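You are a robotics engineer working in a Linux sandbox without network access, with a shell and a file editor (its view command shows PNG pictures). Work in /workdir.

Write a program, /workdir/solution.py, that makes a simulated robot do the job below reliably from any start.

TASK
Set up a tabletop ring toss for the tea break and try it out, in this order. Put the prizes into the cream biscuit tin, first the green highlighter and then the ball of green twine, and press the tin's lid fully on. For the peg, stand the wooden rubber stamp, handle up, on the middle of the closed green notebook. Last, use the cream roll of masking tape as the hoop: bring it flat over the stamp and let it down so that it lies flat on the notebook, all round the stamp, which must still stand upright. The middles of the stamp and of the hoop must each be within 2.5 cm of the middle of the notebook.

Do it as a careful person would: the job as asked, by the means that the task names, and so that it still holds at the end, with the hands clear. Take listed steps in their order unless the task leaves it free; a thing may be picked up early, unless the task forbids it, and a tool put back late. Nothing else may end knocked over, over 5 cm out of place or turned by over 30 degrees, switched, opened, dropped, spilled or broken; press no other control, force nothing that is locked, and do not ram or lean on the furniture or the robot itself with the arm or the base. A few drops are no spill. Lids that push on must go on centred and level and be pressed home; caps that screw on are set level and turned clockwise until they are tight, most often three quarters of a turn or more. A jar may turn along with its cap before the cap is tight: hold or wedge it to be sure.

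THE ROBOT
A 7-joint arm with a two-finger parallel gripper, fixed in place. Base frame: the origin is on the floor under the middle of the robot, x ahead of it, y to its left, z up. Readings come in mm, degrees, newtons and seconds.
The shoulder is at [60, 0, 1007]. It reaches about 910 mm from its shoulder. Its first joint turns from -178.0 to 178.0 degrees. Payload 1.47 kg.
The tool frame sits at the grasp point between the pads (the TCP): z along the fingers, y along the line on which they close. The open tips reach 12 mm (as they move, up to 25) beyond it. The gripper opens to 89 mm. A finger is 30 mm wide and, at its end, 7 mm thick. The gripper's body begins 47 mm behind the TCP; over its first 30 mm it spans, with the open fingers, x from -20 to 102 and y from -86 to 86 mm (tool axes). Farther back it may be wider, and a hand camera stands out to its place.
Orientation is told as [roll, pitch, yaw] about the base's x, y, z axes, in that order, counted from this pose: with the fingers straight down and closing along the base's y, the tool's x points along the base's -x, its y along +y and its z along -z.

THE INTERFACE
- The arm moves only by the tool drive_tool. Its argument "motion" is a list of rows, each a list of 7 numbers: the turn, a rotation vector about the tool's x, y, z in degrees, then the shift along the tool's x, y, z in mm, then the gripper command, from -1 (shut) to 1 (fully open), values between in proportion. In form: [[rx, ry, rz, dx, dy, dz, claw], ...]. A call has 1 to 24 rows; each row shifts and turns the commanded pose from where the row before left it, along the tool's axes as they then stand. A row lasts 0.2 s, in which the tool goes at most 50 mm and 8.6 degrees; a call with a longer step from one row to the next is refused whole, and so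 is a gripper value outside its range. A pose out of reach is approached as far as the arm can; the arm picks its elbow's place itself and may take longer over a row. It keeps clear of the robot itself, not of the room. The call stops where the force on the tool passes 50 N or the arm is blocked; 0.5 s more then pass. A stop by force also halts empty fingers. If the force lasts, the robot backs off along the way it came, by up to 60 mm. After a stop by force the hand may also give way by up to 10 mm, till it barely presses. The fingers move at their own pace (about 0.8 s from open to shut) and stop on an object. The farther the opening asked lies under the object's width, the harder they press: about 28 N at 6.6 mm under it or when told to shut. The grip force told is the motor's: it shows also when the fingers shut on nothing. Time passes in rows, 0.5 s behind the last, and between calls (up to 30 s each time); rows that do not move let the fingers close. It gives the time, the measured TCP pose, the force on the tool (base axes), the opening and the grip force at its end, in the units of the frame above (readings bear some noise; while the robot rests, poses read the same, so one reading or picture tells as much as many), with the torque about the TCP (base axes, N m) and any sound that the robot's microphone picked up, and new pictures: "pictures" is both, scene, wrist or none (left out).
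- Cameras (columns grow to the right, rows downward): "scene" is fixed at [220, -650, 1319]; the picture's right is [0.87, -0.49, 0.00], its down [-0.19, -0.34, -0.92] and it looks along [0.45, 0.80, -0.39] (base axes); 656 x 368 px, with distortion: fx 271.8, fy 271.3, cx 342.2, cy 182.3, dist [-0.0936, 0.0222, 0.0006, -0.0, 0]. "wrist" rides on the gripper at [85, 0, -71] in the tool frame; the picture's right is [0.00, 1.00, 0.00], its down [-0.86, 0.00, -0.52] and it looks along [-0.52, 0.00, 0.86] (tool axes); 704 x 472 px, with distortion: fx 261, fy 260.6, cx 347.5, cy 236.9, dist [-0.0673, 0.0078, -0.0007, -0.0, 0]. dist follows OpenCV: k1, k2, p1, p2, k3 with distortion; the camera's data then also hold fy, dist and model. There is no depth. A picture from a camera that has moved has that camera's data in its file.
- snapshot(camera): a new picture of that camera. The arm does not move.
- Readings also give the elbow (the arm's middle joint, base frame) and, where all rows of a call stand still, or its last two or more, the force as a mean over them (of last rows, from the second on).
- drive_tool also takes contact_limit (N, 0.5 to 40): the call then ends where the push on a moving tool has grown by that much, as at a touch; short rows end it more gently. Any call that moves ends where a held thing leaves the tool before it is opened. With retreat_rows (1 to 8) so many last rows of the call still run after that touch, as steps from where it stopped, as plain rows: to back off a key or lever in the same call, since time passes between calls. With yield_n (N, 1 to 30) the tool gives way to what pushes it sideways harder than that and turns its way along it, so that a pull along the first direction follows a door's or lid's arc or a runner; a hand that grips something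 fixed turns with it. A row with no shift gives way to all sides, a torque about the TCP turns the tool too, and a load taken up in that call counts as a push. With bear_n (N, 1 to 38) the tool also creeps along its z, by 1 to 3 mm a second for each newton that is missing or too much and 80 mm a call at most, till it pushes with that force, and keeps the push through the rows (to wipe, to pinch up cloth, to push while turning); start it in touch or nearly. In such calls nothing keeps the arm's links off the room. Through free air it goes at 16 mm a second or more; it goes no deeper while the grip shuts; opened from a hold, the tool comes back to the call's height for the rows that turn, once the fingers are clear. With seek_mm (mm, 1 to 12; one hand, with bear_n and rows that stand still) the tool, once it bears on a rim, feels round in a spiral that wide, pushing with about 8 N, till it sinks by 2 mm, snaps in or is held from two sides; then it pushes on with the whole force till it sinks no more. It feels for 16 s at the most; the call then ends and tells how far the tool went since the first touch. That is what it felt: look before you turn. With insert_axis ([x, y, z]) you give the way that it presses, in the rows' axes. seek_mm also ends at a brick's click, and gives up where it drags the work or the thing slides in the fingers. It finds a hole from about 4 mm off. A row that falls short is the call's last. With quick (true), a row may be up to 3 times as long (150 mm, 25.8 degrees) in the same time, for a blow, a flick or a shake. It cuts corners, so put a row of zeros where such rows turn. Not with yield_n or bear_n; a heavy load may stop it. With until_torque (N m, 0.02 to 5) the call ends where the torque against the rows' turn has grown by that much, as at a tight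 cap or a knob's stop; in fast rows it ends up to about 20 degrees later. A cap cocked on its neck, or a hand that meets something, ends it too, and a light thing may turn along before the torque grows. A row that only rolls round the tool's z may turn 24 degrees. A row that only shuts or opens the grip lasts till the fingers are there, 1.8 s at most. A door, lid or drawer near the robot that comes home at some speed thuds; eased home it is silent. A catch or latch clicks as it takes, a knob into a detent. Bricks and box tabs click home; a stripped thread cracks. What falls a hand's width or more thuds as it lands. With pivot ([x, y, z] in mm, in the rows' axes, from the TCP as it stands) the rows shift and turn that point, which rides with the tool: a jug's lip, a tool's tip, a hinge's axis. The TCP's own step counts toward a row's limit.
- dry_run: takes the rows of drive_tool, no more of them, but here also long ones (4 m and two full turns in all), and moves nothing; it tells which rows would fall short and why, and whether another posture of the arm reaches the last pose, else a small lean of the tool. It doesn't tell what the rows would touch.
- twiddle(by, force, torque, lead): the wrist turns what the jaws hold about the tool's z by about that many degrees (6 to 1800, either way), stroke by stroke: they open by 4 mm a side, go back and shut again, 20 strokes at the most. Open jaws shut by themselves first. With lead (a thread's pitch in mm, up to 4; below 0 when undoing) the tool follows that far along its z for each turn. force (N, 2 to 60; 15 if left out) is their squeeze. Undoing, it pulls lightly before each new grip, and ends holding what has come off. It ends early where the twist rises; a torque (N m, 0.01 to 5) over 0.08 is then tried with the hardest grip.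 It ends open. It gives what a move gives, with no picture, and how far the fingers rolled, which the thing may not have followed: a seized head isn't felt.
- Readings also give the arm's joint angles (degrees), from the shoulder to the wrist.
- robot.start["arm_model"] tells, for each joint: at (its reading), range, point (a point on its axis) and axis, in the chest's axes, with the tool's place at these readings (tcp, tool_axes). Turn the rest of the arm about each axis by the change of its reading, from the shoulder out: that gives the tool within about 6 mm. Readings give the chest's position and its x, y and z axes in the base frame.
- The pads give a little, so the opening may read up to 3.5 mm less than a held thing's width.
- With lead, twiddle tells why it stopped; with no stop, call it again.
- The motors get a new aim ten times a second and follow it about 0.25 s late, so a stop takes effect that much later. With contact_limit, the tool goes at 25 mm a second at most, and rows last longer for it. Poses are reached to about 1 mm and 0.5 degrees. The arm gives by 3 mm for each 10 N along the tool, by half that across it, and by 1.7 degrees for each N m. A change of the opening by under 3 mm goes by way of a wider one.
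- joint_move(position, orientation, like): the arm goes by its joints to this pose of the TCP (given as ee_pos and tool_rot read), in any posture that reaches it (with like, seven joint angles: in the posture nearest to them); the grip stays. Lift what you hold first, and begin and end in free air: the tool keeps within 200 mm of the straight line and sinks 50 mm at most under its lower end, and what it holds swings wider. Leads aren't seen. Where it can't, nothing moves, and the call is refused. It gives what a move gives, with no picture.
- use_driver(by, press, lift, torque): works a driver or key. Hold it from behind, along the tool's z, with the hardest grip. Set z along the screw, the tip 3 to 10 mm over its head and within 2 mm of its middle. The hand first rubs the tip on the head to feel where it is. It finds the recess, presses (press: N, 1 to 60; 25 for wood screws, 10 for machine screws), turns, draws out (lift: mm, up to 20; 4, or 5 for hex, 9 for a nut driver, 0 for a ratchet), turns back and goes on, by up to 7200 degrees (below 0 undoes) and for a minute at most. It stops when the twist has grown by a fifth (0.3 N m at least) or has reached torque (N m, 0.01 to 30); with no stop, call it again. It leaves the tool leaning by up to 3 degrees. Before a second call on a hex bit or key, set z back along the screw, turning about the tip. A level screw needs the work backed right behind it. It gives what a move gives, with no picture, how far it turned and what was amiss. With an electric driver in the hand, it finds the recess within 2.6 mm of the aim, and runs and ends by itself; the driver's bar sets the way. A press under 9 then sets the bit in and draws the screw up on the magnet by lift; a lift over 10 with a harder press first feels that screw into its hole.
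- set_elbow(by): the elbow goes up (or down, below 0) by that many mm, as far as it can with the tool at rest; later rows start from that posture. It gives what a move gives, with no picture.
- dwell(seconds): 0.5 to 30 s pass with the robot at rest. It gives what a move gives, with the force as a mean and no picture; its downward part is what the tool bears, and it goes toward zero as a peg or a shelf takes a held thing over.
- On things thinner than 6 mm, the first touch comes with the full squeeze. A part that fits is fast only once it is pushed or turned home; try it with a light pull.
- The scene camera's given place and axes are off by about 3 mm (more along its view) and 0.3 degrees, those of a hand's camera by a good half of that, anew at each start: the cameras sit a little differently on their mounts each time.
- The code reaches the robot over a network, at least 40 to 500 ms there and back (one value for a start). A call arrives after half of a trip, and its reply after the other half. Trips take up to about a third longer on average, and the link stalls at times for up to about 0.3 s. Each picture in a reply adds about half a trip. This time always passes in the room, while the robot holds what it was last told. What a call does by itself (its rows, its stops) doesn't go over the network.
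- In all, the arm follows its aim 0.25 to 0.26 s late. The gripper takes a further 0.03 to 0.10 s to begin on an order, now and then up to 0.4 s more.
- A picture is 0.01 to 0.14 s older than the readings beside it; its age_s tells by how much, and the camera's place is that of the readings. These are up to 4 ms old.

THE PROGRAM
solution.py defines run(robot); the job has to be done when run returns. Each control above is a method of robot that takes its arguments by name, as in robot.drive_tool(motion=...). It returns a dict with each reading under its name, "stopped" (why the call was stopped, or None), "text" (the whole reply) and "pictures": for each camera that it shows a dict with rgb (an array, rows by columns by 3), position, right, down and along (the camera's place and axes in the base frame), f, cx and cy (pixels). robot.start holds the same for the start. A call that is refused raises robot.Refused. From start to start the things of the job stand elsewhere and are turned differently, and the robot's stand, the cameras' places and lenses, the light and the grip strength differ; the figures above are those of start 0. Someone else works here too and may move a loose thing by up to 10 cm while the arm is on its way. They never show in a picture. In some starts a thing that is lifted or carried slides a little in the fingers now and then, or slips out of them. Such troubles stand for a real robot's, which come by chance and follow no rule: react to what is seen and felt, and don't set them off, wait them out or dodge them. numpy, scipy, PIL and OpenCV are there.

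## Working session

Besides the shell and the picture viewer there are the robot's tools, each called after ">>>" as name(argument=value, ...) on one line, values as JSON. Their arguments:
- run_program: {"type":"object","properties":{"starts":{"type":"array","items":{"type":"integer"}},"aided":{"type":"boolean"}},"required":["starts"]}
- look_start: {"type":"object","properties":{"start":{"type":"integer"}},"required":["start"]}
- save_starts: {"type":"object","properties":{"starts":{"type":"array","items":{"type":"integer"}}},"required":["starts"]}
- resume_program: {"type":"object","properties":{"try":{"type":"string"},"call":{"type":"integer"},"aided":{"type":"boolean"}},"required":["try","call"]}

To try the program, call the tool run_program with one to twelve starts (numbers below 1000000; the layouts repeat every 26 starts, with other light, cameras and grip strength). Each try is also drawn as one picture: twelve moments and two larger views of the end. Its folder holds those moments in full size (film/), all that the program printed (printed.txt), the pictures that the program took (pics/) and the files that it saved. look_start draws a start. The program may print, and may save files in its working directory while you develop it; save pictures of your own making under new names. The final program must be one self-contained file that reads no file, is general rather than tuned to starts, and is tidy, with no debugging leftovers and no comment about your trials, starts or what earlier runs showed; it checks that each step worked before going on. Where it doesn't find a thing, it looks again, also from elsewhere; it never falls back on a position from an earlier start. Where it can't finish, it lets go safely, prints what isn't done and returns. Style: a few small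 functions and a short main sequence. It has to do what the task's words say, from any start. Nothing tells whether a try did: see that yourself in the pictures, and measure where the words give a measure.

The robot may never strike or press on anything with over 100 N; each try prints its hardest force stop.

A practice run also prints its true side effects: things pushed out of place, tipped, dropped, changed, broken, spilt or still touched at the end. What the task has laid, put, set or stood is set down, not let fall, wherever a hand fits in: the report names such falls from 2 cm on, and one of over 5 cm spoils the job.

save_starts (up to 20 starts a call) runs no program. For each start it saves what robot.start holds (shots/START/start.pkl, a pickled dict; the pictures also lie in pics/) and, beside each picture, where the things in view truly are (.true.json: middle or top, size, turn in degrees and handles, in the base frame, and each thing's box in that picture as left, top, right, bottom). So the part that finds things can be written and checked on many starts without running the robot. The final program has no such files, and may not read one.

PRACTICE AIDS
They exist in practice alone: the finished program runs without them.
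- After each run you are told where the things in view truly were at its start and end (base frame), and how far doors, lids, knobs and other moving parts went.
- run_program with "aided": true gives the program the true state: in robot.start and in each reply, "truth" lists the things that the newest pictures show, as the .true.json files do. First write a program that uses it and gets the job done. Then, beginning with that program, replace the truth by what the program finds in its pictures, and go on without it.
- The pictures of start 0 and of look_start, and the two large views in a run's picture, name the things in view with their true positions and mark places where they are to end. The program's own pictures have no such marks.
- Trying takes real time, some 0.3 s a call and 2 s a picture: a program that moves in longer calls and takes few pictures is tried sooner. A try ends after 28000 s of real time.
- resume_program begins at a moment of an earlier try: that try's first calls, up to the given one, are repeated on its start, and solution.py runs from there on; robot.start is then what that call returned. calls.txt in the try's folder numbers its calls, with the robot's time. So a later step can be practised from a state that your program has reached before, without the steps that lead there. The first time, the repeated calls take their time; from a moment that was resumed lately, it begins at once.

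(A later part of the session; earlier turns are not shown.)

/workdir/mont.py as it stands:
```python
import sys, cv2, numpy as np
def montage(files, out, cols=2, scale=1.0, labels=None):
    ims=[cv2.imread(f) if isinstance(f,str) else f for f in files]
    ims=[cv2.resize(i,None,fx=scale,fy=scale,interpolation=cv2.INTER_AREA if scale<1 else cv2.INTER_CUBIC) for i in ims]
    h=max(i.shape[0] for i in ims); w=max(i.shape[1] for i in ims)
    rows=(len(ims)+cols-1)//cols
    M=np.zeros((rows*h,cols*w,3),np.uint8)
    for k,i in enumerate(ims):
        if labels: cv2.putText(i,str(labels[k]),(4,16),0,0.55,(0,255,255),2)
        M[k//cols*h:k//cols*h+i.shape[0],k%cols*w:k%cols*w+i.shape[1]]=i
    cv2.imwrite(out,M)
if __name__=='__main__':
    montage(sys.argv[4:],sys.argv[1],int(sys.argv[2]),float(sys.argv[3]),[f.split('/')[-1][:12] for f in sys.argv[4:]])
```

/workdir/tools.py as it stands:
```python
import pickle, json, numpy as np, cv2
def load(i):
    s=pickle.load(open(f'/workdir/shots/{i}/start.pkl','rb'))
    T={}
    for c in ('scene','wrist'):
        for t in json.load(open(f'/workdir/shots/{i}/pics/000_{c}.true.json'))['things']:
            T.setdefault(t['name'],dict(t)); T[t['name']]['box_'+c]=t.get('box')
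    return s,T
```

View /workdir/v/a.png

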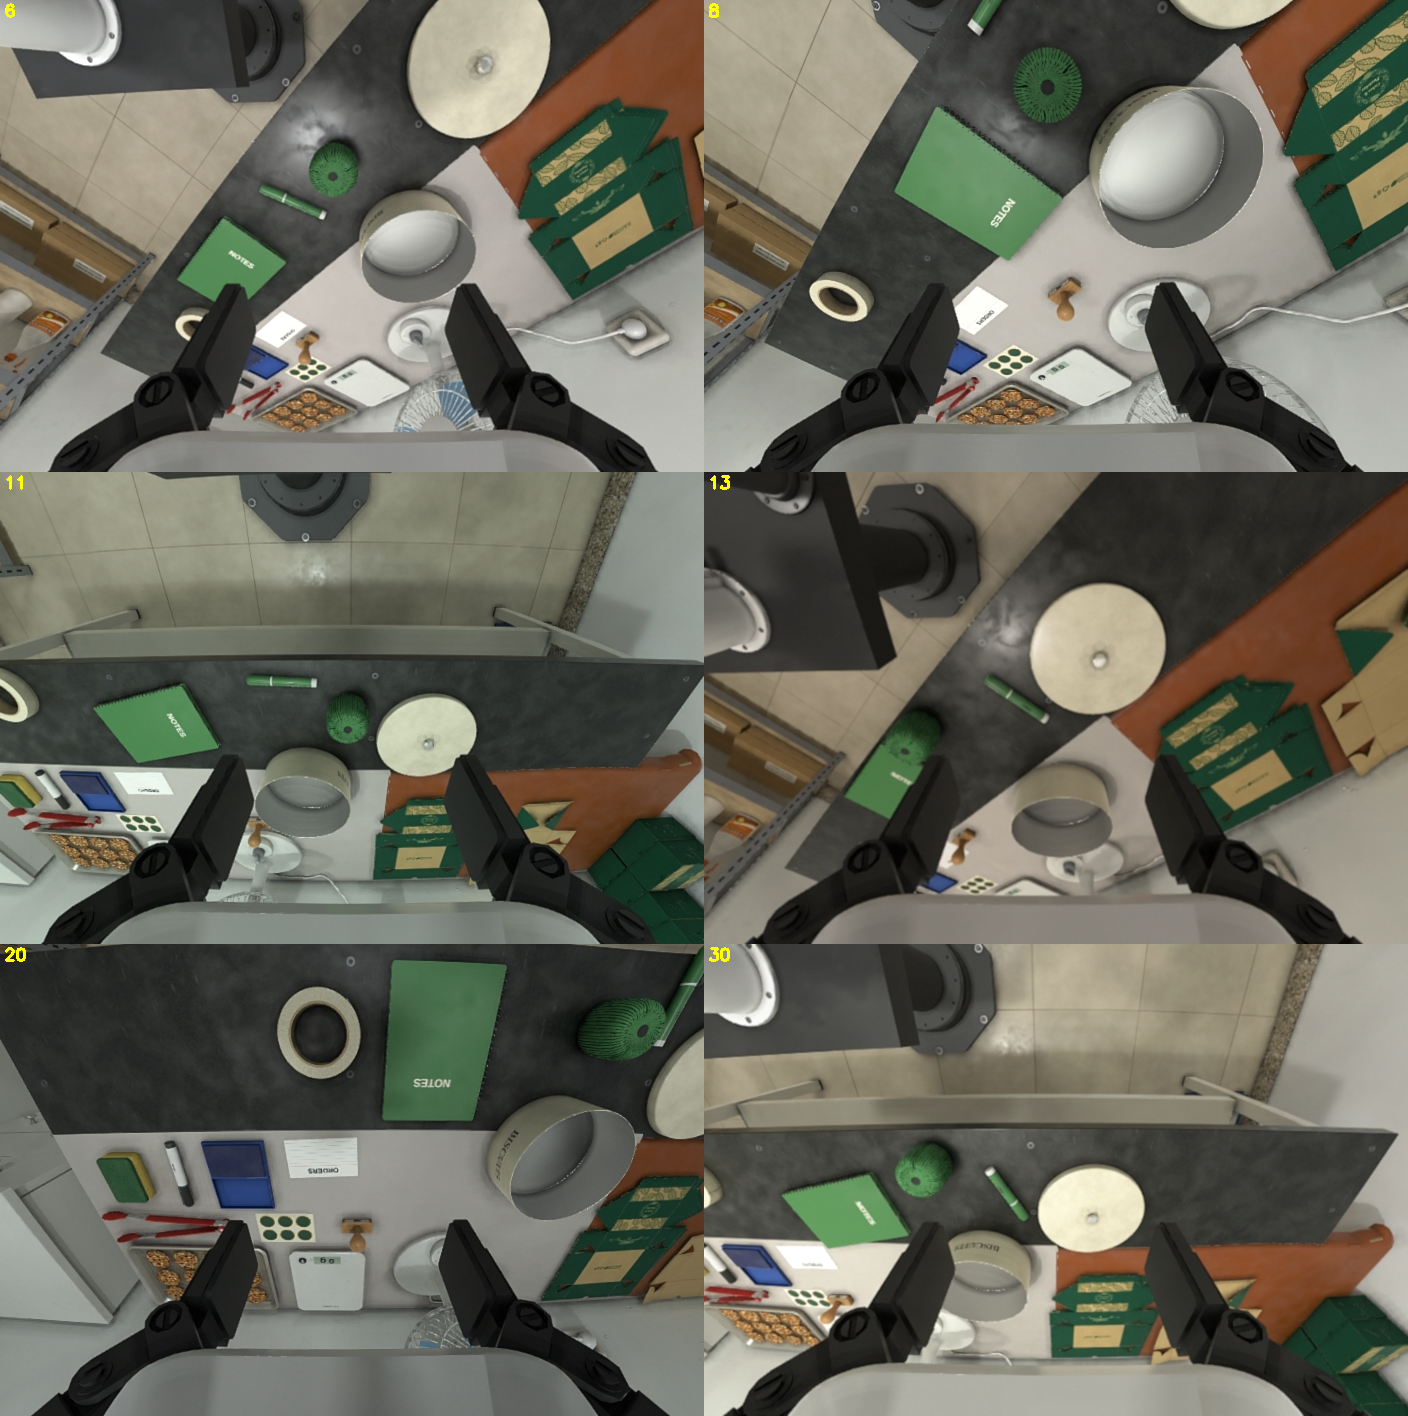

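View /workdir/v/b.png

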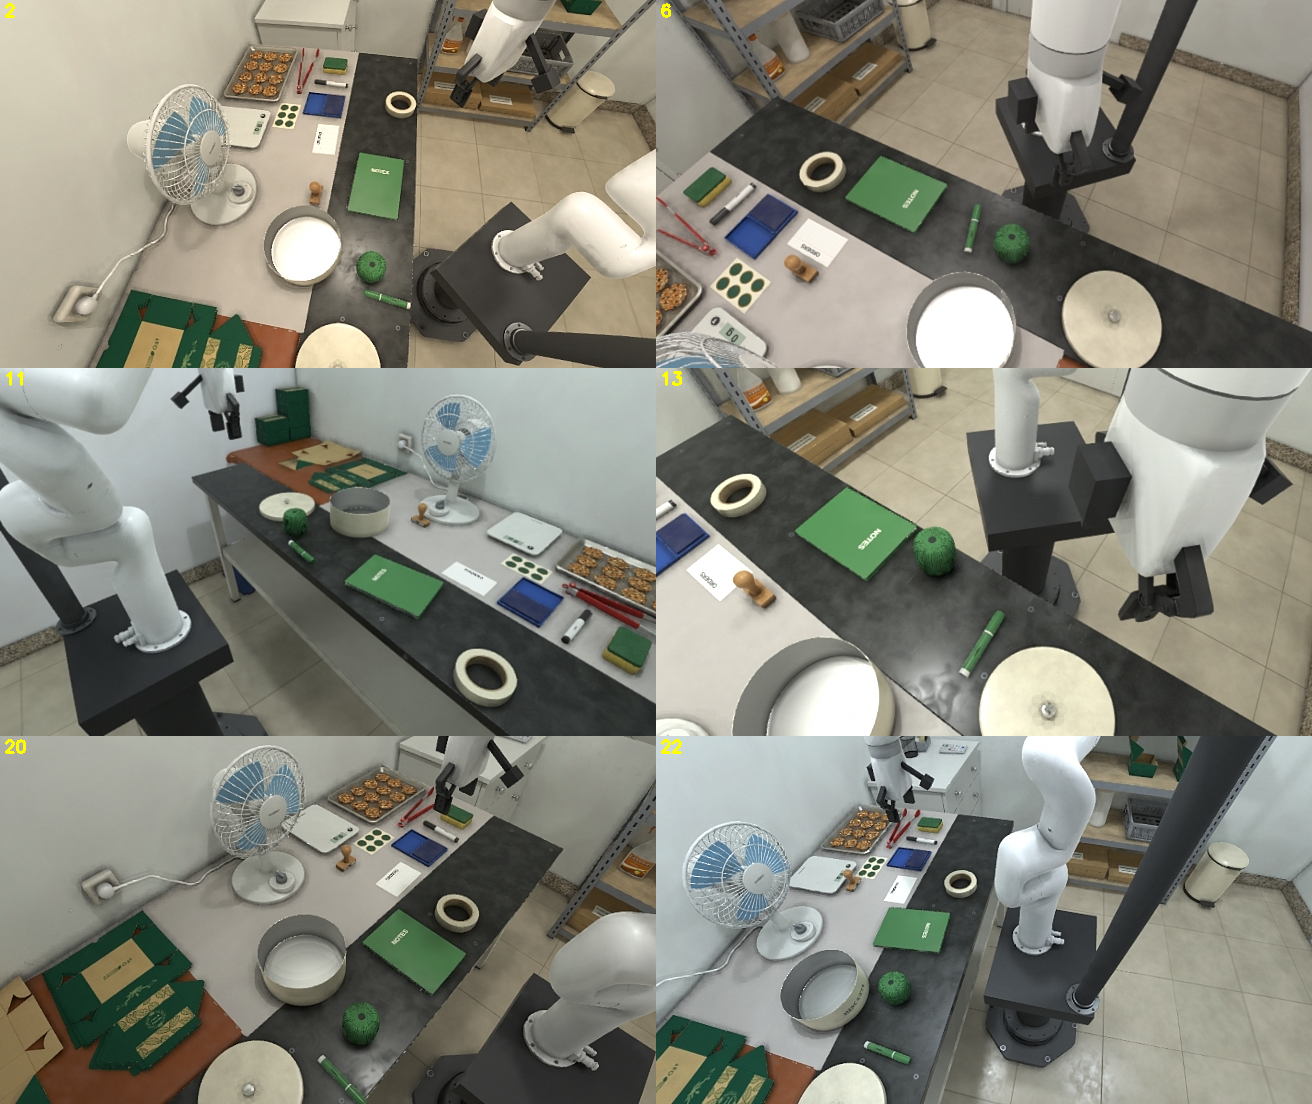

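```bash
cd /workdir; python3 -c "
from mont import *
from tools import *
out=[];lab=[]
for name in ['lid','rubber stamp','biscuit tin','masking tape','ball of twine','highlighter']:
    c=[]
    for i in range(40):
        s,T=load(i)
        if name in T:
            for cam in ('scene','wrist'):
                b=T[name].get('box_'+cam)
                im=s['pictures'][cam]['rgb']
                if b and b[0]>0 and b[1]>0 and b[2]<im.shape[1] and b[3]<im.shape[0]:
                    c.append((max(b[2]-b[0],b[3]-b[1]),i,cam,b,im))
    c.sort(key=lambda x:-x[0])
    sel=c[:3]+[x for x in c if x[2]=='scene' and load(x[1])[0]['pictures']['scene']['position'][1]<0][:2]
    for sz,i,cam,b,im in sel:
        cx,cy=(b[0]+b[2])/2,(b[1]+b[3])/2; k=280/(sz*1.15)
        M=np.array([[k,0,140-k*cx],[0,k,140-k*cy]])
        out.append(cv2.warpAffine(im[...,::-1].copy(),M,(280,280),flags=cv2.INTER_CUBIC));lab.append(f'{i}{cam[0]}')
montage(out,'v/a.png',5,1,lab)
"
```

```text
(no output)
```

View /workdir/v/a.png

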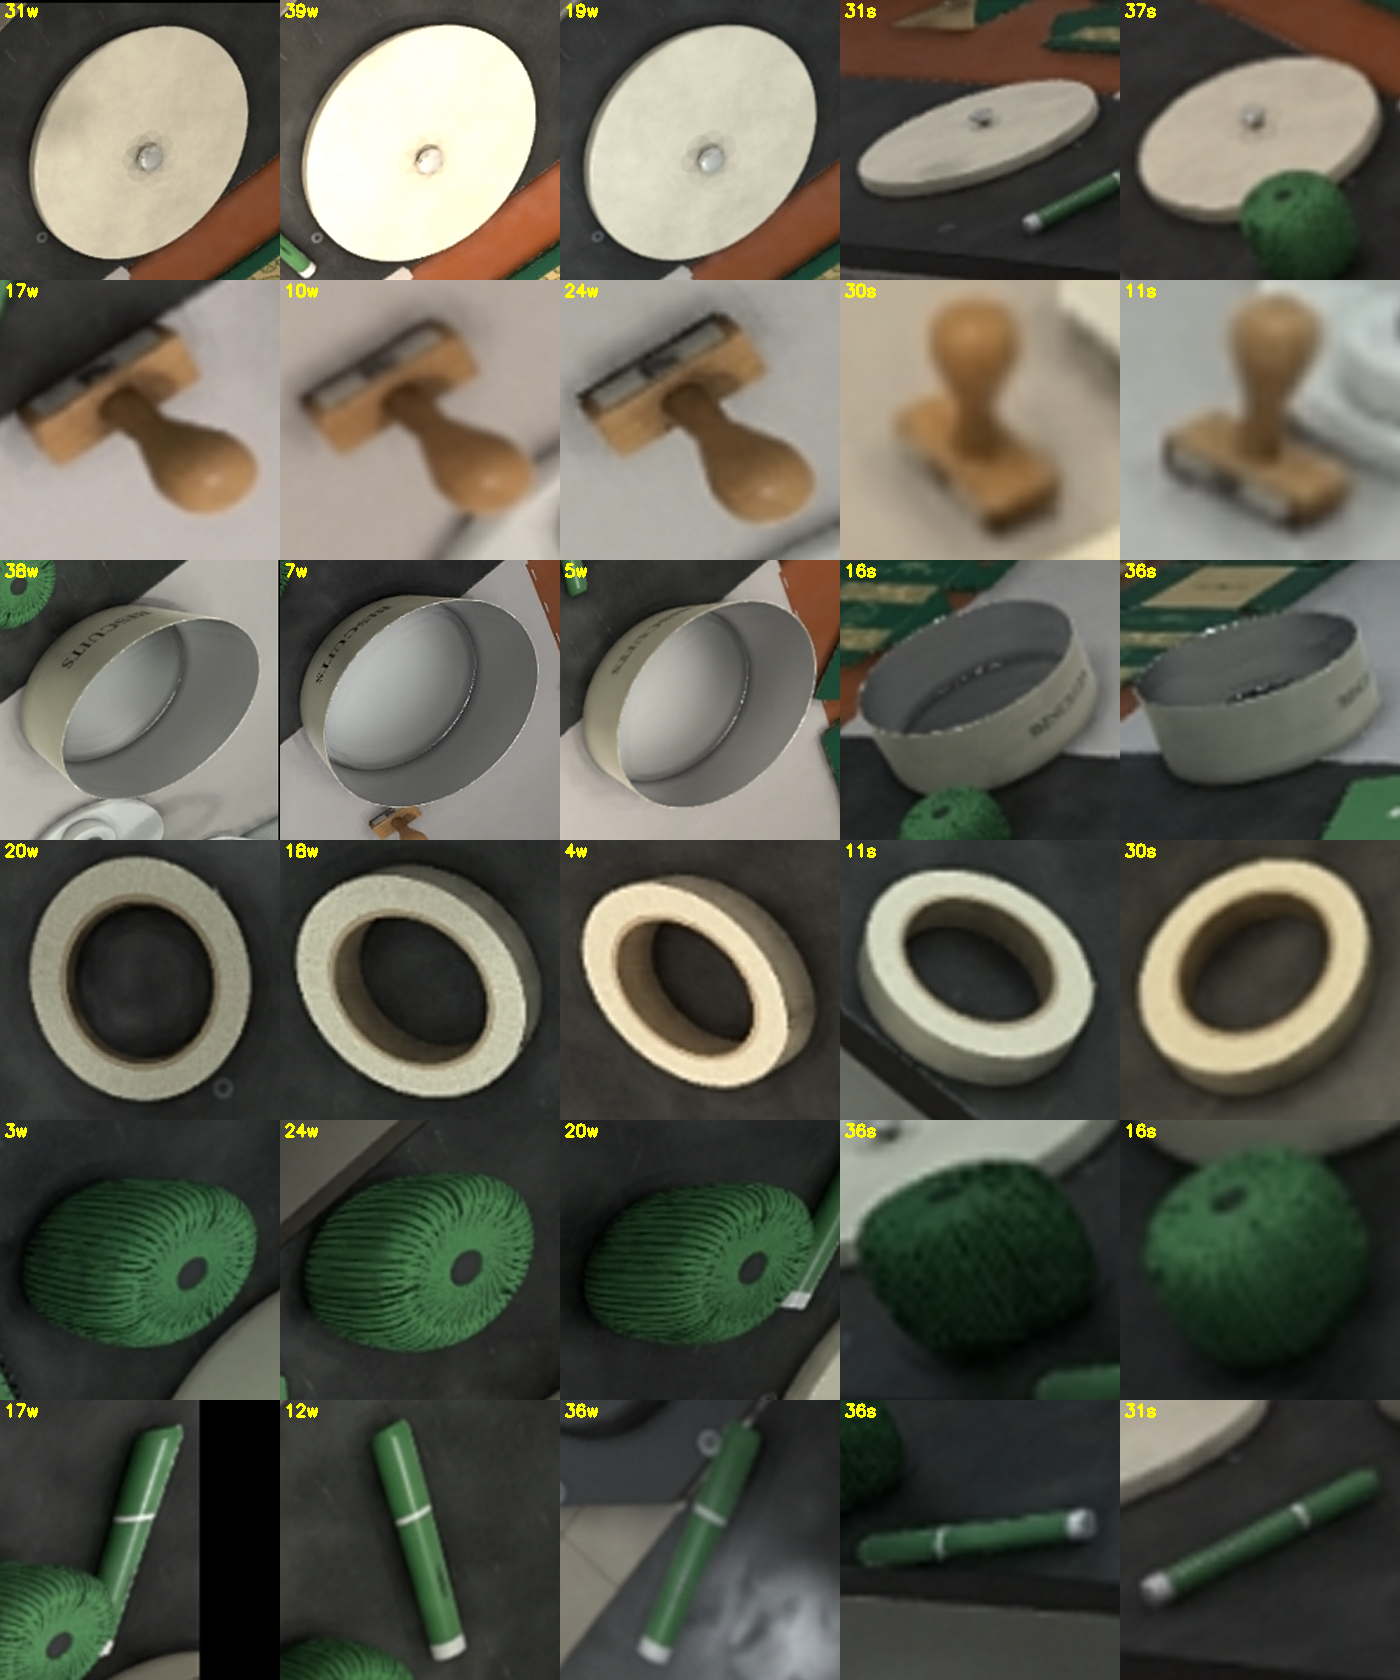

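```bash
cd /workdir; cat > kin.py <<'E'
import numpy as np
from scipy.spatial.transform import Rotation as Rot
class Kin:
    def __init__(s,start):
        m=start['arm_model']; s.at=np.array(m['at']); s.rng=np.array(m['range'])
        o=np.array(start['chest position']); s.pt=np.array(m['point'])+o; s.ax=np.array(m['axis']); s.ax/=np.linalg.norm(s.ax,axis=1)[:,None]
        s.tcp=np.array(m['tcp'])+o; s.R=np.array(m['tool_axes']).T
    def fk(s,q):
        R=np.eye(3); t=np.zeros(3); P=[];A=[]
        for i in range(7):
            P.append(R@s.pt[i]+t); A.append(R@s.ax[i])
            r=Rot.from_rotvec(s.ax[i]*np.radians(q[i]-s.at[i])).as_matrix()
            t=t+R@(s.pt[i]-r@s.pt[i]); R=R@r
        return R@s.tcp+t, R@s.R, np.array(P), np.array(A)
E
python3 -c "
from kin import *; from tools import *
np.set_printoptions(precision=1,suppress=True)
s,T=load(0); k=Kin(s)
for q in ([0]*7,[0,0,0,90,0,90,0],[0,20,0,100,0,50,0]):
    p,R,P,A=k.fk(q); print(q,p,'\n',R.round(2),'\n',P,'\n',A)
for i in range(40):
    s,T=load(i); print(i,s['ee_pos'],s['joint angles'],s['elbow'],np.array(k.fk(s['joint angles'])[0])-s['ee_pos'])
"
```

```text
[0, 0, 0, 0, 0, 0, 0] [ -41.1    0.1 1889.5] 
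 [[-1.  0. -0.]
 [-0. -1.  0.]
 [-0.  0.  1.]] 
 [[  60.     0.1 1007.2]
 [  60.     0.1 1007.2]
 [  60.     0.1 1300.3]
 [ 112.5    0.1 1300.2]
 [  35.     0.1 1642.7]
 [  35.     0.1 1642.7]
 [ -41.     0.1 1739.7]] 
 [[ 0.  0.  1.]
 [-0.  1.  0.]
 [-0.  0.  1.]
 [ 0.  1. -0.]
 [-0. -0.  1.]
 [ 0.  1. -0.]
 [-0.  0.  1.]]
[0, 0, 0, 90, 0, 90, 0] [ 531.1    0.1 1130.9] 
 [[ 1. -0.  0.]
 [-0. -1. -0.]
 [ 0.  0. -1.]] 
 [[  60.     0.1 1007.2]
 [  60.     0.1 1007.2]
 [  60.     0.1 1300.3]
 [ 112.5    0.1 1300.2]
 [ 455.     0.1 1377.7]
 [ 455.     0.1 1377.7]
 [ 531.     0.  1280.7]] 
 [[ 0.  0.  1.]
 [-0.  1.  0.]
 [-0.  0.  1.]
 [ 0.  1. -0.]
 [ 1. -0.  0.]
 [ 0.  1. -0.]
 [ 0. -0. -1.]]
[0, 20, 0, 100, 0, 50, 0] [662.7   0.1 930.6] 
 [[ 1.  -0.   0.2]
 [-0.  -1.  -0. ]
 [ 0.2  0.  -1. ]] 
 [[  60.     0.1 1007.2]
 [  60.     0.1 1007.2]
 [ 160.2    0.1 1282.6]
 [ 209.5    0.1 1264.5]
 [ 544.9    0.1 1160.4]
 [ 544.9    0.1 1160.4]
 [ 636.6    0.  1078.1]] 
 [[ 0.   0.   1. ]
 [-0.   1.   0. ]
 [ 0.3  0.   0.9]
 [ 0.   1.  -0. ]
 [ 0.9 -0.  -0.5]
 [ 0.   1.  -0. ]
 [ 0.2 -0.  -1. ]]
0 [390.9, 21.9, 1124.7] [85.6, -52.8, -44.3, 113.4, -35.4, 106.4, -136.2] [79.4, -212.9, 1214.2] [ 0.1 -0.   0.3]
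1 [52.4, 439.9, 1079.0] [90.9, -7.6, 0.1, 106.8, 0.0, 80.7, -89.1] [58.6, 14.3, 1303.3] [-0.1  0.3  0.7]
2 [377.8, 70.8, 1149.6] [83.3, -44.0, -40.4, 110.3, -27.7, 104.2, -135.6] [73.8, -178.0, 1246.7] [ 0.2 -0.   0.4]
3 [389.9, -38.9, 1049.6] [65.7, -52.3, -47.2, 127.4, -35.5, 93.2, -150.0] [7.4, -207.8, 1211.5] [ 0.1 -0.1  0.2]
4 [348.1, 119.0, 1156.0] [66.1, -34.8, -27.2, 112.2, -15.3, 99.2, -139.3] [33.1, -129.7, 1274.9] [-0.3  0.3  0.1]
5 [462.5, 265.2, 1110.3] [27.3, 1.4, 6.2, 91.7, -0.2, 86.8, -146.5] [108.8, 31.2, 1298.9] [0.2 0.  0.8]
6 [245.6, 387.8, 1120.4] [63.5, -8.5, 0.8, 101.0, 0.1, 87.5, -115.7] [60.5, 7.6, 1303.0] [0.4 0.1 0. ]
7 [413.5, 245.3, 1059.3] [38.8, -9.6, -3.7, 112.0, -0.6, 77.5, -144.8] [64.0, -1.6, 1305.0] [0.1 0.2 0.9]
8 [384.4, 370.9, 1055.1] [47.7, 2.5, 1.2, 99.5, -0.1, 78.0, -131.1] [98.4, 50.6, 1297.1] [-0.4 -0.1  0.3]
9 [472.1, 249.5, 1126.0] [23.0, 2.0, 8.4, 88.4, -0.3, 89.6, -148.6] [115.7, 29.5, 1298.0] [-0.  -0.2  0.7]
10 [391.6, -18.1, 1062.6] [81.4, -62.0, -48.0, 123.9, -42.3, 103.2, -137.8] [59.3, -241.3, 1175.4] [-0.3 -0.   0.4]
11 [361.1, 151.3, 1108.1] [67.9, -32.0, -29.1, 118.6, -14.9, 90.1, -137.4] [40.7, -119.0, 1278.9] [-0.1 -0.1  0.1]
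12 [366.2, 138.2, 1070.0] [67.8, -34.4, -31.9, 125.6, -17.4, 84.8, -137.7] [37.5, -132.0, 1276.1] [0.1 0.  0.1]
13 [87.8, 504.4, 1061.5] [86.4, 5.1, 0.5, 95.4, 0.0, 79.5, -93.2] [63.0, 76.8, 1294.0] [-0.4  0.2 -0.1]
14 [218.6, 315.5, 1066.8] [62.6, -24.5, 0.6, 124.3, 0.2, 80.2, -117.0] [24.8, -65.8, 1296.8] [-0.1 -0.1  0.1]
15 [41.2, 401.9, 1072.2] [91.9, -14.9, 0.6, 115.1, 0.2, 79.8, -87.5] [58.3, -24.6, 1304.9] [ 0.4 -0.   0.5]
16 [477.7, -176.2, 1152.4] [-23.7, -2.5, 0.8, 89.1, 0.0, 93.3, 157.1] [97.4, -16.4, 1302.2] [-0.1 -0.1  0.8]
17 [402.6, -41.9, 1071.2] [-82.7, -50.4, 48.1, 121.9, 35.2, 95.7, 136.7] [75.7, 206.1, 1219.4] [-0.2 -0.3  0.3]
18 [391.7, -9.0, 1067.9] [81.6, -60.2, -47.6, 123.3, -41.0, 102.5, -137.6] [63.6, -239.5, 1182.0] [-0.  -0.1 -0. ]
19 [183.8, 384.3, 1051.0] [71.9, -14.7, 0.2, 118.4, 0.0, 76.3, -108.0] [55.6, -21.4, 1303.0] [ 0.2 -0.2  0.3]
20 [479.4, -105.0, 1095.9] [-55.2, -11.2, 36.6, 105.2, 6.7, 83.9, 160.2] [78.2, 32.9, 1304.6] [-0.2  0.   0.1]
21 [49.3, 481.1, 1149.0] [89.7, 3.1, 1.6, 83.3, -0.1, 93.6, -88.8] [56.0, 69.1, 1295.7] [0.4 0.1 0. ]
22 [469.1, -125.9, 1063.8] [-50.4, -11.7, 29.9, 111.7, 5.9, 78.5, 157.8] [69.6, 27.4, 1302.3] [-0.  -0.   0.3]
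23 [432.8, -10.3, 1109.9] [-86.2, -47.6, 51.7, 110.3, 36.2, 101.3, 142.4] [88.9, 197.4, 1229.7] [-0.1 -0.3  0.3]
24 [389.8, 35.7, 1060.3] [74.8, -48.8, -45.1, 126.2, -32.3, 92.3, -140.2] [42.7, -198.6, 1227.9] [ 0.1  0.  -0. ]
25 [445.0, 100.9, 1135.0] [89.0, -30.4, -53.2, 102.8, -24.1, 95.9, -142.7] [98.5, -121.4, 1276.5] [ 0.1 -0.   0.3]
26 [59.4, 372.0, 1084.9] [89.8, -20.6, 0.2, 118.1, 0.1, 82.4, -90.0] [62.0, -55.3, 1301.8] [0.2 0.3 0.5]
27 [23.6, 430.5, 1080.0] [93.1, -9.1, 1.5, 108.2, 0.2, 80.8, -85.4] [58.2, 3.8, 1306.0] [0.7 0.5 0.5]
28 [367.3, 343.1, 1150.2] [46.9, -1.1, 1.3, 88.0, 0.0, 93.1, -131.9] [92.3, 34.1, 1303.4] [-0.3  0.4  0.1]
29 [65.6, 458.2, 1131.6] [87.9, -2.6, 1.4, 92.8, 0.1, 89.8, -90.8] [60.9, 39.3, 1299.6] [-0.6 -0.2  0.2]
30 [225.6, 435.0, 1082.1] [68.7, -2.6, 0.4, 100.9, 0.0, 81.6, -110.8] [74.4, 36.0, 1300.9] [0.5 0.1 0.8]
31 [229.8, 386.8, 1050.8] [65.7, -11.0, 0.5, 114.9, 0.1, 76.1, -113.8] [60.5, -1.7, 1307.0] [0.4 0.2 0.2]
32 [141.1, 345.0, 1132.8] [76.0, -22.4, 0.5, 111.7, 0.2, 90.7, -103.5] [42.5, -61.7, 1297.3] [ 0.6 -0.1  0.2]
33 [397.7, 219.5, 1071.1] [55.4, -15.9, -19.2, 115.2, -5.3, 79.8, -142.2] [56.6, -39.8, 1303.3] [-0.1 -0.   0.7]
34 [462.3, -23.6, 1140.7] [99.7, -54.5, -54.2, 97.5, -46.0, 113.4, -141.3] [137.4, -208.2, 1201.7] [ 0.1 -0.5 -0. ]
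35 [135.3, 346.9, 1144.3] [77.5, -21.7, 0.2, 109.2, 0.1, 92.5, -102.4] [43.3, -55.7, 1299.8] [-0.2  0.4  0.1]
36 [325.4, 329.2, 1143.1] [51.1, -9.0, 0.0, 97.7, 0.0, 91.3, -128.9] [63.2, 5.5, 1308.1] [-0.  -0.2  0.2]
37 [405.0, 347.8, 1055.4] [43.7, 2.0, 1.6, 100.0, -0.1, 78.0, -134.7] [102.6, 43.1, 1294.8] [-0.2  0.1  0.6]
38 [417.7, 151.2, 1049.5] [69.6, -23.7, -38.7, 120.9, -14.8, 78.4, -143.6] [61.9, -87.6, 1291.8] [ 0.1 -0.5  0.2]
39 [148.2, 363.1, 1046.7] [75.9, -20.5, 0.3, 124.3, 0.1, 76.2, -103.8] [46.9, -51.7, 1300.7] [ 0.6 -0.1  0.1]
```

```bash
cd /workdir; cat > solution.py <<'E'
import numpy as np, pickle
from scipy.spatial.transform import Rotation as Rot
R0=np.diag([-1.,1,-1])
def attitude(h,t):
    h,t=np.radians([h,t]); u=np.array([np.cos(h),np.sin(h),0]); up=np.array([0,0,1.])
    x=u*np.cos(t)+up*np.sin(t); z=u*np.sin(t)-up*np.cos(t)
    return np.column_stack([x,np.cross(z,x),z])
class Arm:
    def __init__(s,robot): s.r=robot; s.st=robot.start; s.g=1.0
    @property
    def p(s): return np.array(s.st['ee_pos'])
    @property
    def R(s): return Rot.from_euler('xyz',s.st['tool_rot'],degrees=True).as_matrix()@R0
    def rows(s,p,R,step=45):
        p0,Ra=s.p,s.R; w=Rot.from_matrix(Ra.T@R).as_rotvec()
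        n=int(max(1,np.ceil(np.linalg.norm(p-p0)/step),np.ceil(np.degrees(np.linalg.norm(w))/8)))
        return [[*np.degrees(w/n),*((Ra@Rot.from_rotvec(w*k/n).as_matrix()).T@(p-p0)/n),s.g] for k in range(n)]
    def move(s,p,R,step=45,**kw):
        p=np.array(p,float); rows=[[float(v) for v in r] for r in s.rows(p,R,step)]
        while rows:
            s.st=s.r.drive_tool(motion=rows[:24],**(kw if len(rows)<=24 else {})); rows=rows[24:]
        print('move err',(s.p-p).round(1),np.degrees(Rot.from_matrix(s.R@R.T).as_rotvec()).round(1),s.st['stopped'],s.st['joint angles'],s.st['time_s'])
    def jump(s,p,R,like):
        s.st=s.r.joint_move(position=[float(v) for v in p],orientation=[float(v) for v in Rot.from_matrix(R@R0).as_euler('xyz',degrees=True)],like=like)
        print(s.st['text'])
def run(robot):
    a=Arm(robot); log=[]
    az=np.degrees(np.arctan2(a.p[1],a.p[0]-60))
    def at(az,r,z): return np.array([60+r*np.cos(np.radians(az)),r*np.sin(np.radians(az)),z])
    a.jump(at(az,480,1130),attitude(az,31),[az,-20,0,110,0,45,0])
    for az in (-30,20,70):
        a.move(at(az,480,1130),attitude(az,31),pictures='wrist'); log.append(a.st)
    print(a.st['text']); print(a.st.keys())
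    T={t['name']:t for st in log for t in st['truth']} if isinstance(log[0]['truth'],list) else None
    print(log[0]['truth'])
    for name in ('lid','highlighter','ball of twine','biscuit tin','notebook','rubber stamp','masking tape'):
        c=np.array(T[name]['centre']); az=np.degrees(np.arctan2(c[1],c[0]-60)); R=attitude(az,31)
        cam=np.array([c[0],c[1],1030.]); 
        a.move(cam-R@[85,0,-71],R,pictures='wrist'); log.append(a.st)
    cam=robot.start['pictures']['scene']
    a.move(at(50,450,1100),attitude(50,31))
    p=cam['position']+cam['along']*380
    for h,g in ((0,1),(0,-0.55),(90,-0.55)):
        a.g=g; hd=np.degrees(np.arctan2(cam['along'][1],cam['along'][0]))+90+h
        a.move(p,attitude(hd,0)); a.move(p,attitude(hd,0),pictures='both'); log.append(a.st)
    pickle.dump(log,open('log.pkl','wb'))
E
```

```text
(no output)
```

>>> run_program(starts=[13], aided=true)

```text
start 13: the program ran to its end; ended at 43 s after 18 calls; force stops 0; side effects: none; picture: runs/003_start13/film.png
truly, at the start (base frame, mm): highlighter middle [210.0, 448.0, 758.0], turned -130.0 degrees; biscuit tin middle [457.0, 523.0, 792.0], turned 129.0 degrees; ball of twine middle [269.0, 270.0, 785.0], turned 51.0 degrees; rubber stamp middle [604.0, 285.0, 789.0], turned -45.0 degrees; notebook middle [428.0, 163.0, 756.0], turned 47.0 degrees; masking tape middle [708.0, 12.0, 762.0], turned 155.0 degrees; lid middle [134.0, 573.0, 767.0], turned -45.0 degrees; top green box blank tuck flap middle [237.0, 750.0, 758.0], turned to -0.1 degrees (shut 90.0, open 0.0); green box blank tuck flap middle [237.0, 750.0, 757.0], turned to -0.1 degrees (shut 90.0, open 0.0); green box blank tuck flap middle [230.0, 753.0, 754.0], turned to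 0.0 degrees (shut 90.0, open 0.0); green box blank tuck flap middle [229.0, 754.0, 753.0], turned to 0.0 degrees (shut 90.0, open 0.0); green box blank tuck flap middle [229.0, 761.0, 756.0], turned to -0.0 degrees (shut 90.0, open 0.0); green box blank tuck flap middle [216.0, 776.0, 752.0], turned to 0.0 degrees (shut 90.0, open 0.0)
truly, at the end (base frame, mm): highlighter middle [210.0, 448.0, 758.0], turned -130.0 degrees; biscuit tin middle [457.0, 523.0, 792.0], turned 129.0 degrees; ball of twine middle [269.0, 270.0, 785.0], turned 51.0 degrees; rubber stamp middle [604.0, 285.0, 789.0], turned -45.0 degrees; notebook middle [428.0, 163.0, 756.0], turned 47.0 degrees; masking tape middle [708.0, 12.0, 762.0], turned 155.0 degrees; lid middle [134.0, 573.0, 767.0], turned -45.0 degrees
truly, parts that move: top green box blank tuck flap turns from 90 (shut) to 0 (open) degrees: -0.1 at the start, -0.1 to -0.1 on the way, -0.1 at the end; green box blank tuck flap turns from 90 (shut) to 0 (open) degrees: -0.1 at the start, -0.1 to -0.1 on the way, -0.1 at the end; green box blank tuck flap turns from 90 (shut) to 0 (open) degrees: 0 at the start, 0 to 0 on the way, 0 at the end; green box blank tuck flap turns from 90 (shut) to 0 (open) degrees: 0 at the start, 0 to 0 on the way, 0 at the end; green box blank tuck flap turns from 90 (shut) to 0 (open) degrees: -0 at the start, -0 to -0 on the way, -0 at the end; green box blank tuck flap turns from 90 (shut) to 0 (open) degrees: 0 at the start, 0 to 0 on the way, 0 at the end; top green box blank left dust flap turns from 90 (shut) to 0 (open) degrees: 0 at the start, 0 to 0 on the way, 0 at the end; green box blank left dust flap turns from 90 (shut) to 0 (open) degrees: 0 at the start, 0 to 0 on the way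, 0 at the end
.0, 1.0]]
dict_keys(['stopped', 'text', 'time_s', 'ee_pos', 'tool_rot', 'wrist_force', 'ft_torque', 'gripper_width', 'finger_force', 'joint angles', 'elbow', "joints allow a turn about the tool's z of", 'chest position', 'chest axes', 'truth', 'pictures'])
[{'name': 'highlighter', 'centre': [210.0, 448.0, 758.0], 'size': [122.0, 17.0, 17.0], 'yaw': -130.0, 'tilt': 0, 'foot_top_z': [750.0, 767.0]}, {'name': 'biscuit tin', 'centre': [457.0, 523.0, 792.0], 'size': [196.0, 196.0, 85.0], 'yaw': 129.0, 'tilt': 0, 'foot_top_z': [750.0, 835.0]}, {'name': 'ball of twine', 'centre': [269.0, 270.0, 785.0], 'size': [73.0, 73.0, 70.0], 'yaw': 51.0, 'tilt': 0, 'foot_top_z': [750.0, 820.0]}, {'name': 'rubber stamp', 'centre': [604.0, 285.0, 789.0], 'size': [62.0, 32.0, 78.0], 'yaw': -45.0, 'tilt': 0, 'foot_top_z': [750.0, 828.0], 'handles': [[604.0, 285.0, 811.0]]}, {'name': 'notebook', 'centre': [428.0, 163.0, 756.0], 'size': [155.0, 210.0, 13.0], 'yaw': 47.0, 'tilt': 0, 'foot_top_z': [750.0, 763.0]}, {'name': 'masking tape', 'centre': [708.0, 12.0, 762.0], 'size': [112.0, 112.0, 25.0], 'yaw': 155.0, 'tilt': 0, 'foot_top_z': [750.0, 775.0]}]
move err [-1.2  0.1  1.1] [-0.3  0.2 -0.2] None [84.0, 1.5, -1.3, 135.7, -0.1, 12.2, 0.4] 15.5
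move err [ 0.6  1.2 -1.5] [-0.1  0.   0.2] None [77.9, -17.8, -7.8, 156.2, -7.8, 10.6, 5.5] 17.6
move err [-1.  -1.3 -0.8] [ 0.3 -0.   0.1] None [56.9, -59.1, -8.6, 179.2, -12.9, 28.7, 7.6] 19.0
move err [ 1.8 -1.3  1. ] [-0.   0.1 -0.2] None [65.5, 15.3, -12.9, 118.1, 9.5, 16.3, -6.8] 22.0
move err [ 2.   1.4 -0.8] [-0.1 -0.2  0.1] None [41.1, -36.5, -23.9, 166.9, -35.4, 18.9, 24.5] 25.0
move err [-1.8  0.   0.4] [-0.2 -0.1 -0.2] None [62.0, 9.2, -33.5, 128.1, 15.0, 13.7, -11.0] 27.3
move err [ 0.7  0.9 -2.3] [-0.   0.1  0.1] None [39.5, 17.9, -38.4, 118.9, 30.1, 17.9, -22.1] 30.2
move err [ 0.9 -3.4  2. ] [0.2 0.2 0.1] None [68.3, -30.0, -15.7, 133.7, -12.5, 44.8, 9.0] 34.0
move err [ 0.3  2.4 -0.1] [ 0.1 -0.1 -0.4] None [64.3, -4.2, 10.2, 115.0, 0.7, 69.1, 85.6] 36.3
move err [-0.2 -0.1 -0.3] [ 0.1 -0.1  0.1] None [64.3, -4.7, 10.2, 115.6, 0.8, 69.0, 84.9] 37.9
move err [-0.   0.3  0.6] [-0.1 -0.1  0.1] None [64.2, -4.5, 10.2, 115.2, 0.8, 69.4, 84.9] 38.7
move err [-0.  -0.2  0.2] [-0.2 -0.1  0.1] None [64.2, -4.5, 10.3, 115.3, 0.8, 69.4, 85.0] 39.5
move err [-0.8 -0.7 -0.6] [ 0.4  0.2 -0.1] None [65.3, -5.1, 9.0, 116.0, 1.2, 68.6, -5.1] 42.5
move err [ 0.5 -0.1 -0. ] [-0.1 -0.2 -0.2] None [65.3, -4.5, 9.2, 115.3, 0.6, 69.3, -4.6] 43.3
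```

```bash
cd /workdir; ls runs/003_start13 runs/003_start13/pics; head -40 runs/003_start13/printed.txt; cat runs/003_start13/calls.txt | cut -c1-200; python3 mont.py v/a.png 2 1 $(ls runs/003_start13/pics/*wrist.png | sed -n 2,7p)
```

```text
runs/003_start13:
calls.txt
film
film.png
log.pkl
pics
printed.txt
solution.py

runs/003_start13/pics:
000_scene.json
000_scene.png
000_wrist.json
000_wrist.png
002_wrist.json
002_wrist.png
004_wrist.json
004_wrist.png
005_wrist.json
005_wrist.png
007_wrist.json
007_wrist.png
008_wrist.json
008_wrist.png
009_wrist.json
009_wrist.png
011_wrist.json
011_wrist.png
012_wrist.json
012_wrist.png
014_wrist.json
014_wrist.png
015_wrist.json
015_wrist.png
020_scene.json
020_scene.png
020_wrist.json
020_wrist.png
022_scene.json
022_scene.png
022_wrist.json
022_wrist.png
024_scene.json
024_scene.png
024_wrist.json
024_wrist.png
time_s: 2.5
ee_pos: [86.8, 478.9, 1129.7]
tool_rot: [0.2, 31.1, -93.1]
wrist_force: [1.1, 0.0, -0.9]
ft_torque: [-0.02, -0.01, 0.02]
gripper_width: 88.6
finger_force: 0.1
joint angles: [73.8, -23.0, 11.0, 124.6, 6.8, 47.1, -5.0]
elbow: [34.4, -61.2, 1299.1]
chest position: [-0.1, 0.1, 1007.0]
chest axes: [[1.0, 0.0, 0.0], [0.0, 1.0, 0.0], [0.0, 0.0, 1.0]]
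move err [0.1 2.2 0.9] [-0.2  0.1  0.3] None [24.1, -32.6, -41.6, 122.7, -33.6, 54.5, 24.2] 7.7
move err [ 2.4 -2.4  0.3] [ 0.2  0.1 -0.3] None [51.5, -25.1, -26.3, 123.6, -17.4, 48.9, 12.7] 11.0
move err [ 0.4  0.7 -0.7] [ 0.  -0.2 -0. ] None [78.9, -22.6, -7.5, 124.5, -5.1, 46.9, 3.6] 13.7
time_s: 13.7
ee_pos: [224.6, 451.8, 1129.3]
tool_rot: [0.2, 31.1, -109.9]
wrist_force: [0.1, 0.4, -0.2]
ft_torque: [-0.03, 0.03, 0.04]
gripper_width: 88.6
finger_force: 0.1
joint angles: [78.9, -22.6, -7.5, 124.5, -5.1, 46.9, 3.6]
elbow: [56.8, -62.9, 1297.1]
joints allow a turn about the tool's z of: [200.0, -220.0]
chest position: [-0.1, 0.1, 1007.0]
chest axes: [[1.0, 0.0, 0.0], [0.0, 1.0, 0.0], [0.0, 0.0, 1.0]]
dict_keys(['stopped', 'text', 'time_s', 'ee_pos', 'tool_rot', 'wrist_force', 'ft_torque', 'gripper_width', 'finger_force', 'joint angles', 'elbow', "joints allow a turn about the tool's z of", 'chest position', 'chest axes', 'truth', 'pictures'])
[{'name': 'highlighter', 'centre': [210.0, 448.0, 758.0], 'size': [122.0, 17.0, 17.0], 'yaw': -130.0, 'tilt': 0, 'foot_top_z': [750.0, 767.0]}, {'name': 'biscuit tin', 'centre': [457.0, 523.0, 792.0], 'size': [196.0, 196.0, 85.0], 'yaw': 129.0, 'tilt': 0, 'foot_top_z': [750.0, 835.0]}, {'name': 'ball of twine', 'centre': [269.0, 270.0, 785.0], 'size': [73.0, 73.0, 70.0], 'yaw': 51.0, 'tilt': 0, 'foot_top_z': [750.0, 820.0]}, {'name': 'rubber stamp', 'centre': [604.0, 285.0, 789.0], 'size': [62.0, 32.0, 78.0], 'yaw': -45.0, 'tilt': 0, 'foot_top_z': [750.0, 828.0], 'handles': [[604.0, 285.0, 811.0]]}, {'name': 'notebook', 'centre': [428.0, 163.0, 756.0], 'size': [155.0, 210.0, 13.0], 'yaw': 47.0, 'tilt': 0, 'foot_top_z': [750.0, 763.0]}, {'name': 'masking tape', 'centre': [708.0, 12.0, 762.0], 'size': [112.0, 112.0, 25.0], 'yaw': 155.0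, 'tilt': 0, 'foot_top_z': [750.0, 775.0]}]
move err [-1.2  0.1  1.1] [-0.3  0.2 -0.2] None [84.0, 1.5, -1.3, 135.7, -0.1, 12.2, 0.4] 15.5
move err [ 0.6  1.2 -1.5] [-0.1  0.   0.2] None [77.9, -17.8, -7.8, 156.2, -7.8, 10.6, 5.5] 17.6
move err [-1.  -1.3 -0.8] [ 0.3 -0.   0.1] None [56.9, -59.1, -8.6, 179.2, -12.9, 28.7, 7.6] 19.0
move err [ 1.8 -1.3  1. ] [-0.   0.1 -0.2] None [65.5, 15.3, -12.9, 118.1, 9.5, 16.3, -6.8] 22.0
move err [ 2.   1.4 -0.8] [-0.1 -0.2  0.1] None [41.1, -36.5, -23.9, 166.9, -35.4, 18.9, 24.5] 25.0
move err [-1.8  0.   0.4] [-0.2 -0.1 -0.2] None [62.0, 9.2, -33.5, 128.1, 15.0, 13.7, -11.0] 27.3
move err [ 0.7  0.9 -2.3] [-0.   0.1  0.1] None [39.5, 17.9, -38.4, 118.9, 30.1, 17.9, -22.1] 30.2
move err [ 0.9 -3.4  2. ] [0.2 0.2 0.1] None [68.3, -30.0, -15.7, 133.7, -12.5, 44.8, 9.0] 34.0
move err [ 0.3  2.4 -0.1] [ 0.1 -0.1 -0.4] None [64.3, -4.2, 10.2, 115.0, 0.7, 69.1, 85.6] 36.3
move err [-0.2 -0.1 -0.3] [ 0.1 -0.1  0.1] None [64.3, -4.7, 10.2, 115.6, 0.8, 69.0, 84.9] 37.9
move err [-0.   0.3  0.6] [-0.1 -0.1  0.1] None [64.2, -4.5, 10.2, 115.2, 0.8, 69.4, 84.9] 38.7
move err [-0.  -0.2  0.2] [-0.2 -0.1  0.1] None [64.2, -4.5, 10.3, 115.3, 0.8, 69.4, 85.0] 39.5
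1 2.5 s joint_move
2 7.7 s drive_tool
3 11.0 s drive_tool
4 13.7 s drive_tool
5 15.5 s drive_tool
6 17.6 s drive_tool
7 19.0 s drive_tool
8 22.0 s drive_tool
9 25.0 s drive_tool
10 27.3 s drive_tool
11 30.2 s drive_tool
12 34.0 s drive_tool
13 36.3 s drive_tool
14 37.9 s drive_tool
15 38.7 s drive_tool
16 39.5 s drive_tool
17 42.5 s drive_tool
18 43.3 s drive_tool
```

View /workdir/v/a.png

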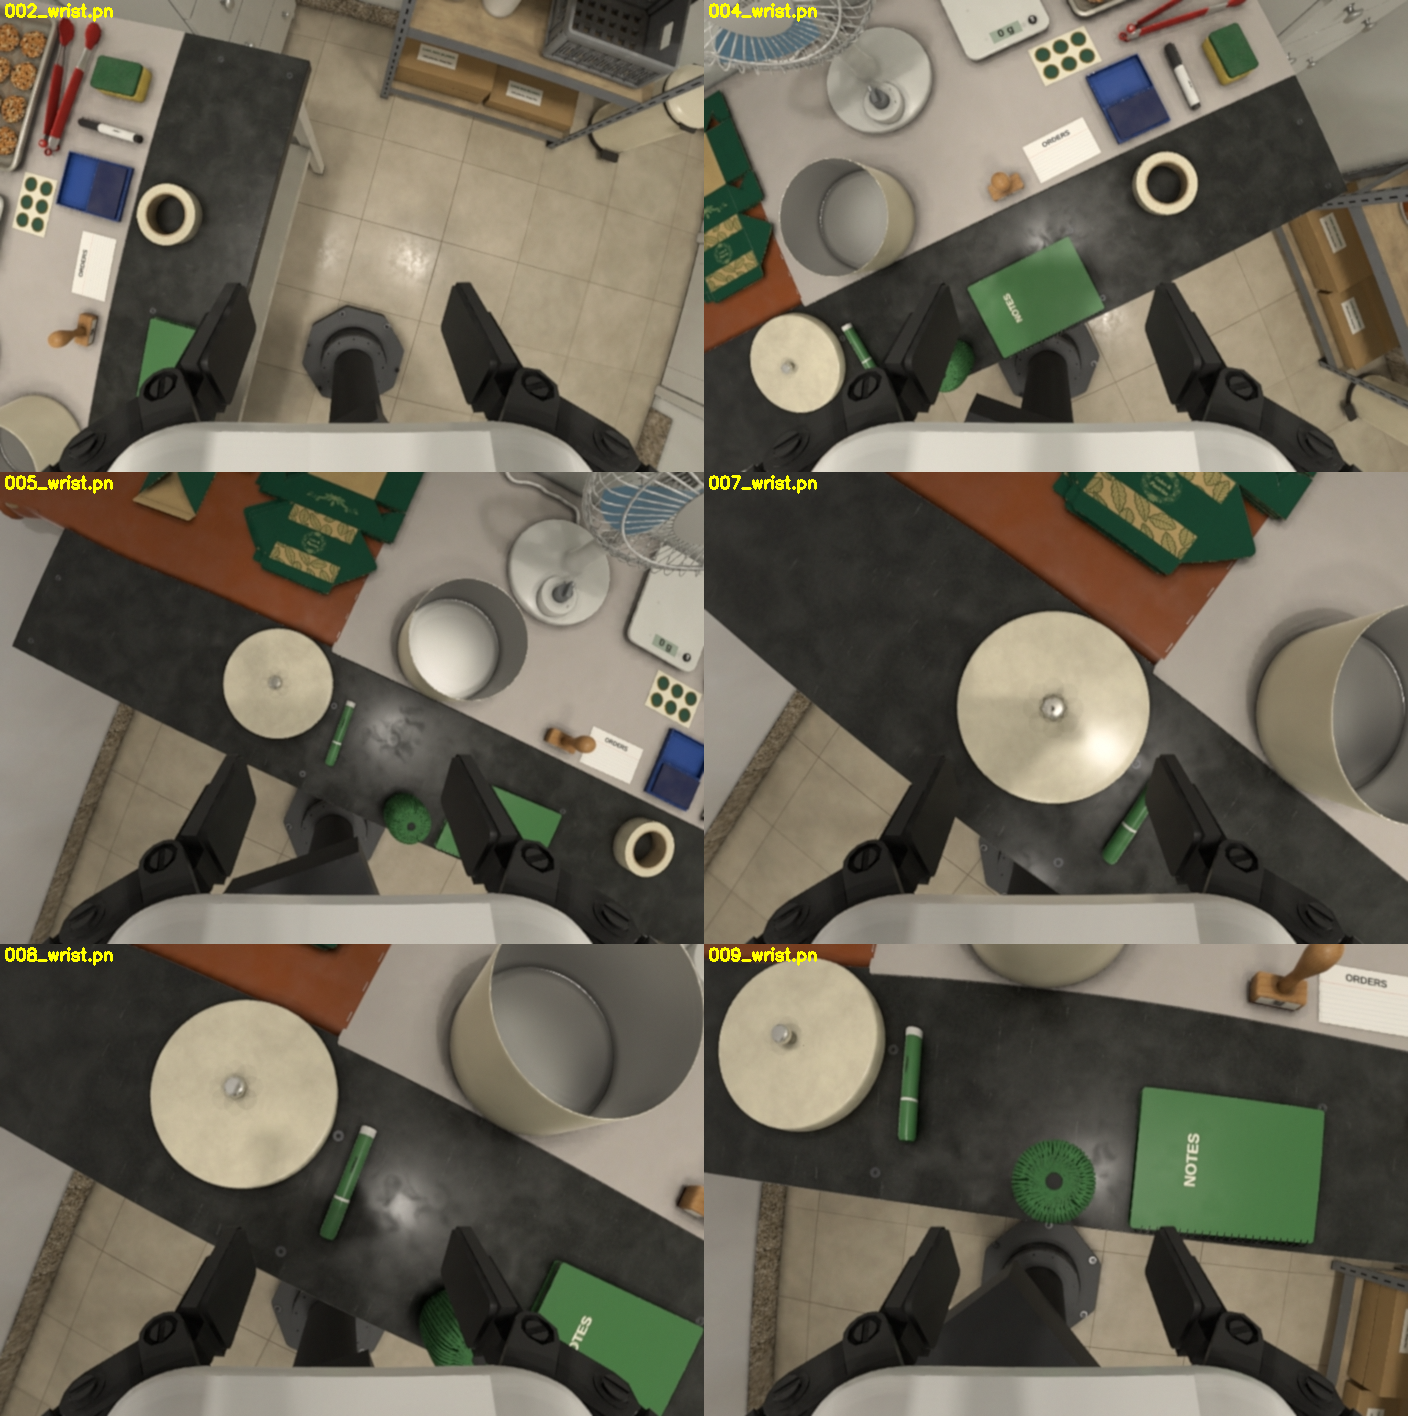

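```bash
cd /workdir; P=runs/003_start13/pics; python3 mont.py v/a.png 2 1 $P/011_wrist.png $P/014_wrist.png $P/015_wrist.png $P/022_wrist.png; python3 -c "
from mont import *
montage([cv2.imread(f'$P/{n}_scene.png')[0:240,200:480] for n in ('020','022','024')],'v/b.png',3,2)"
```

```text
(no output)
```

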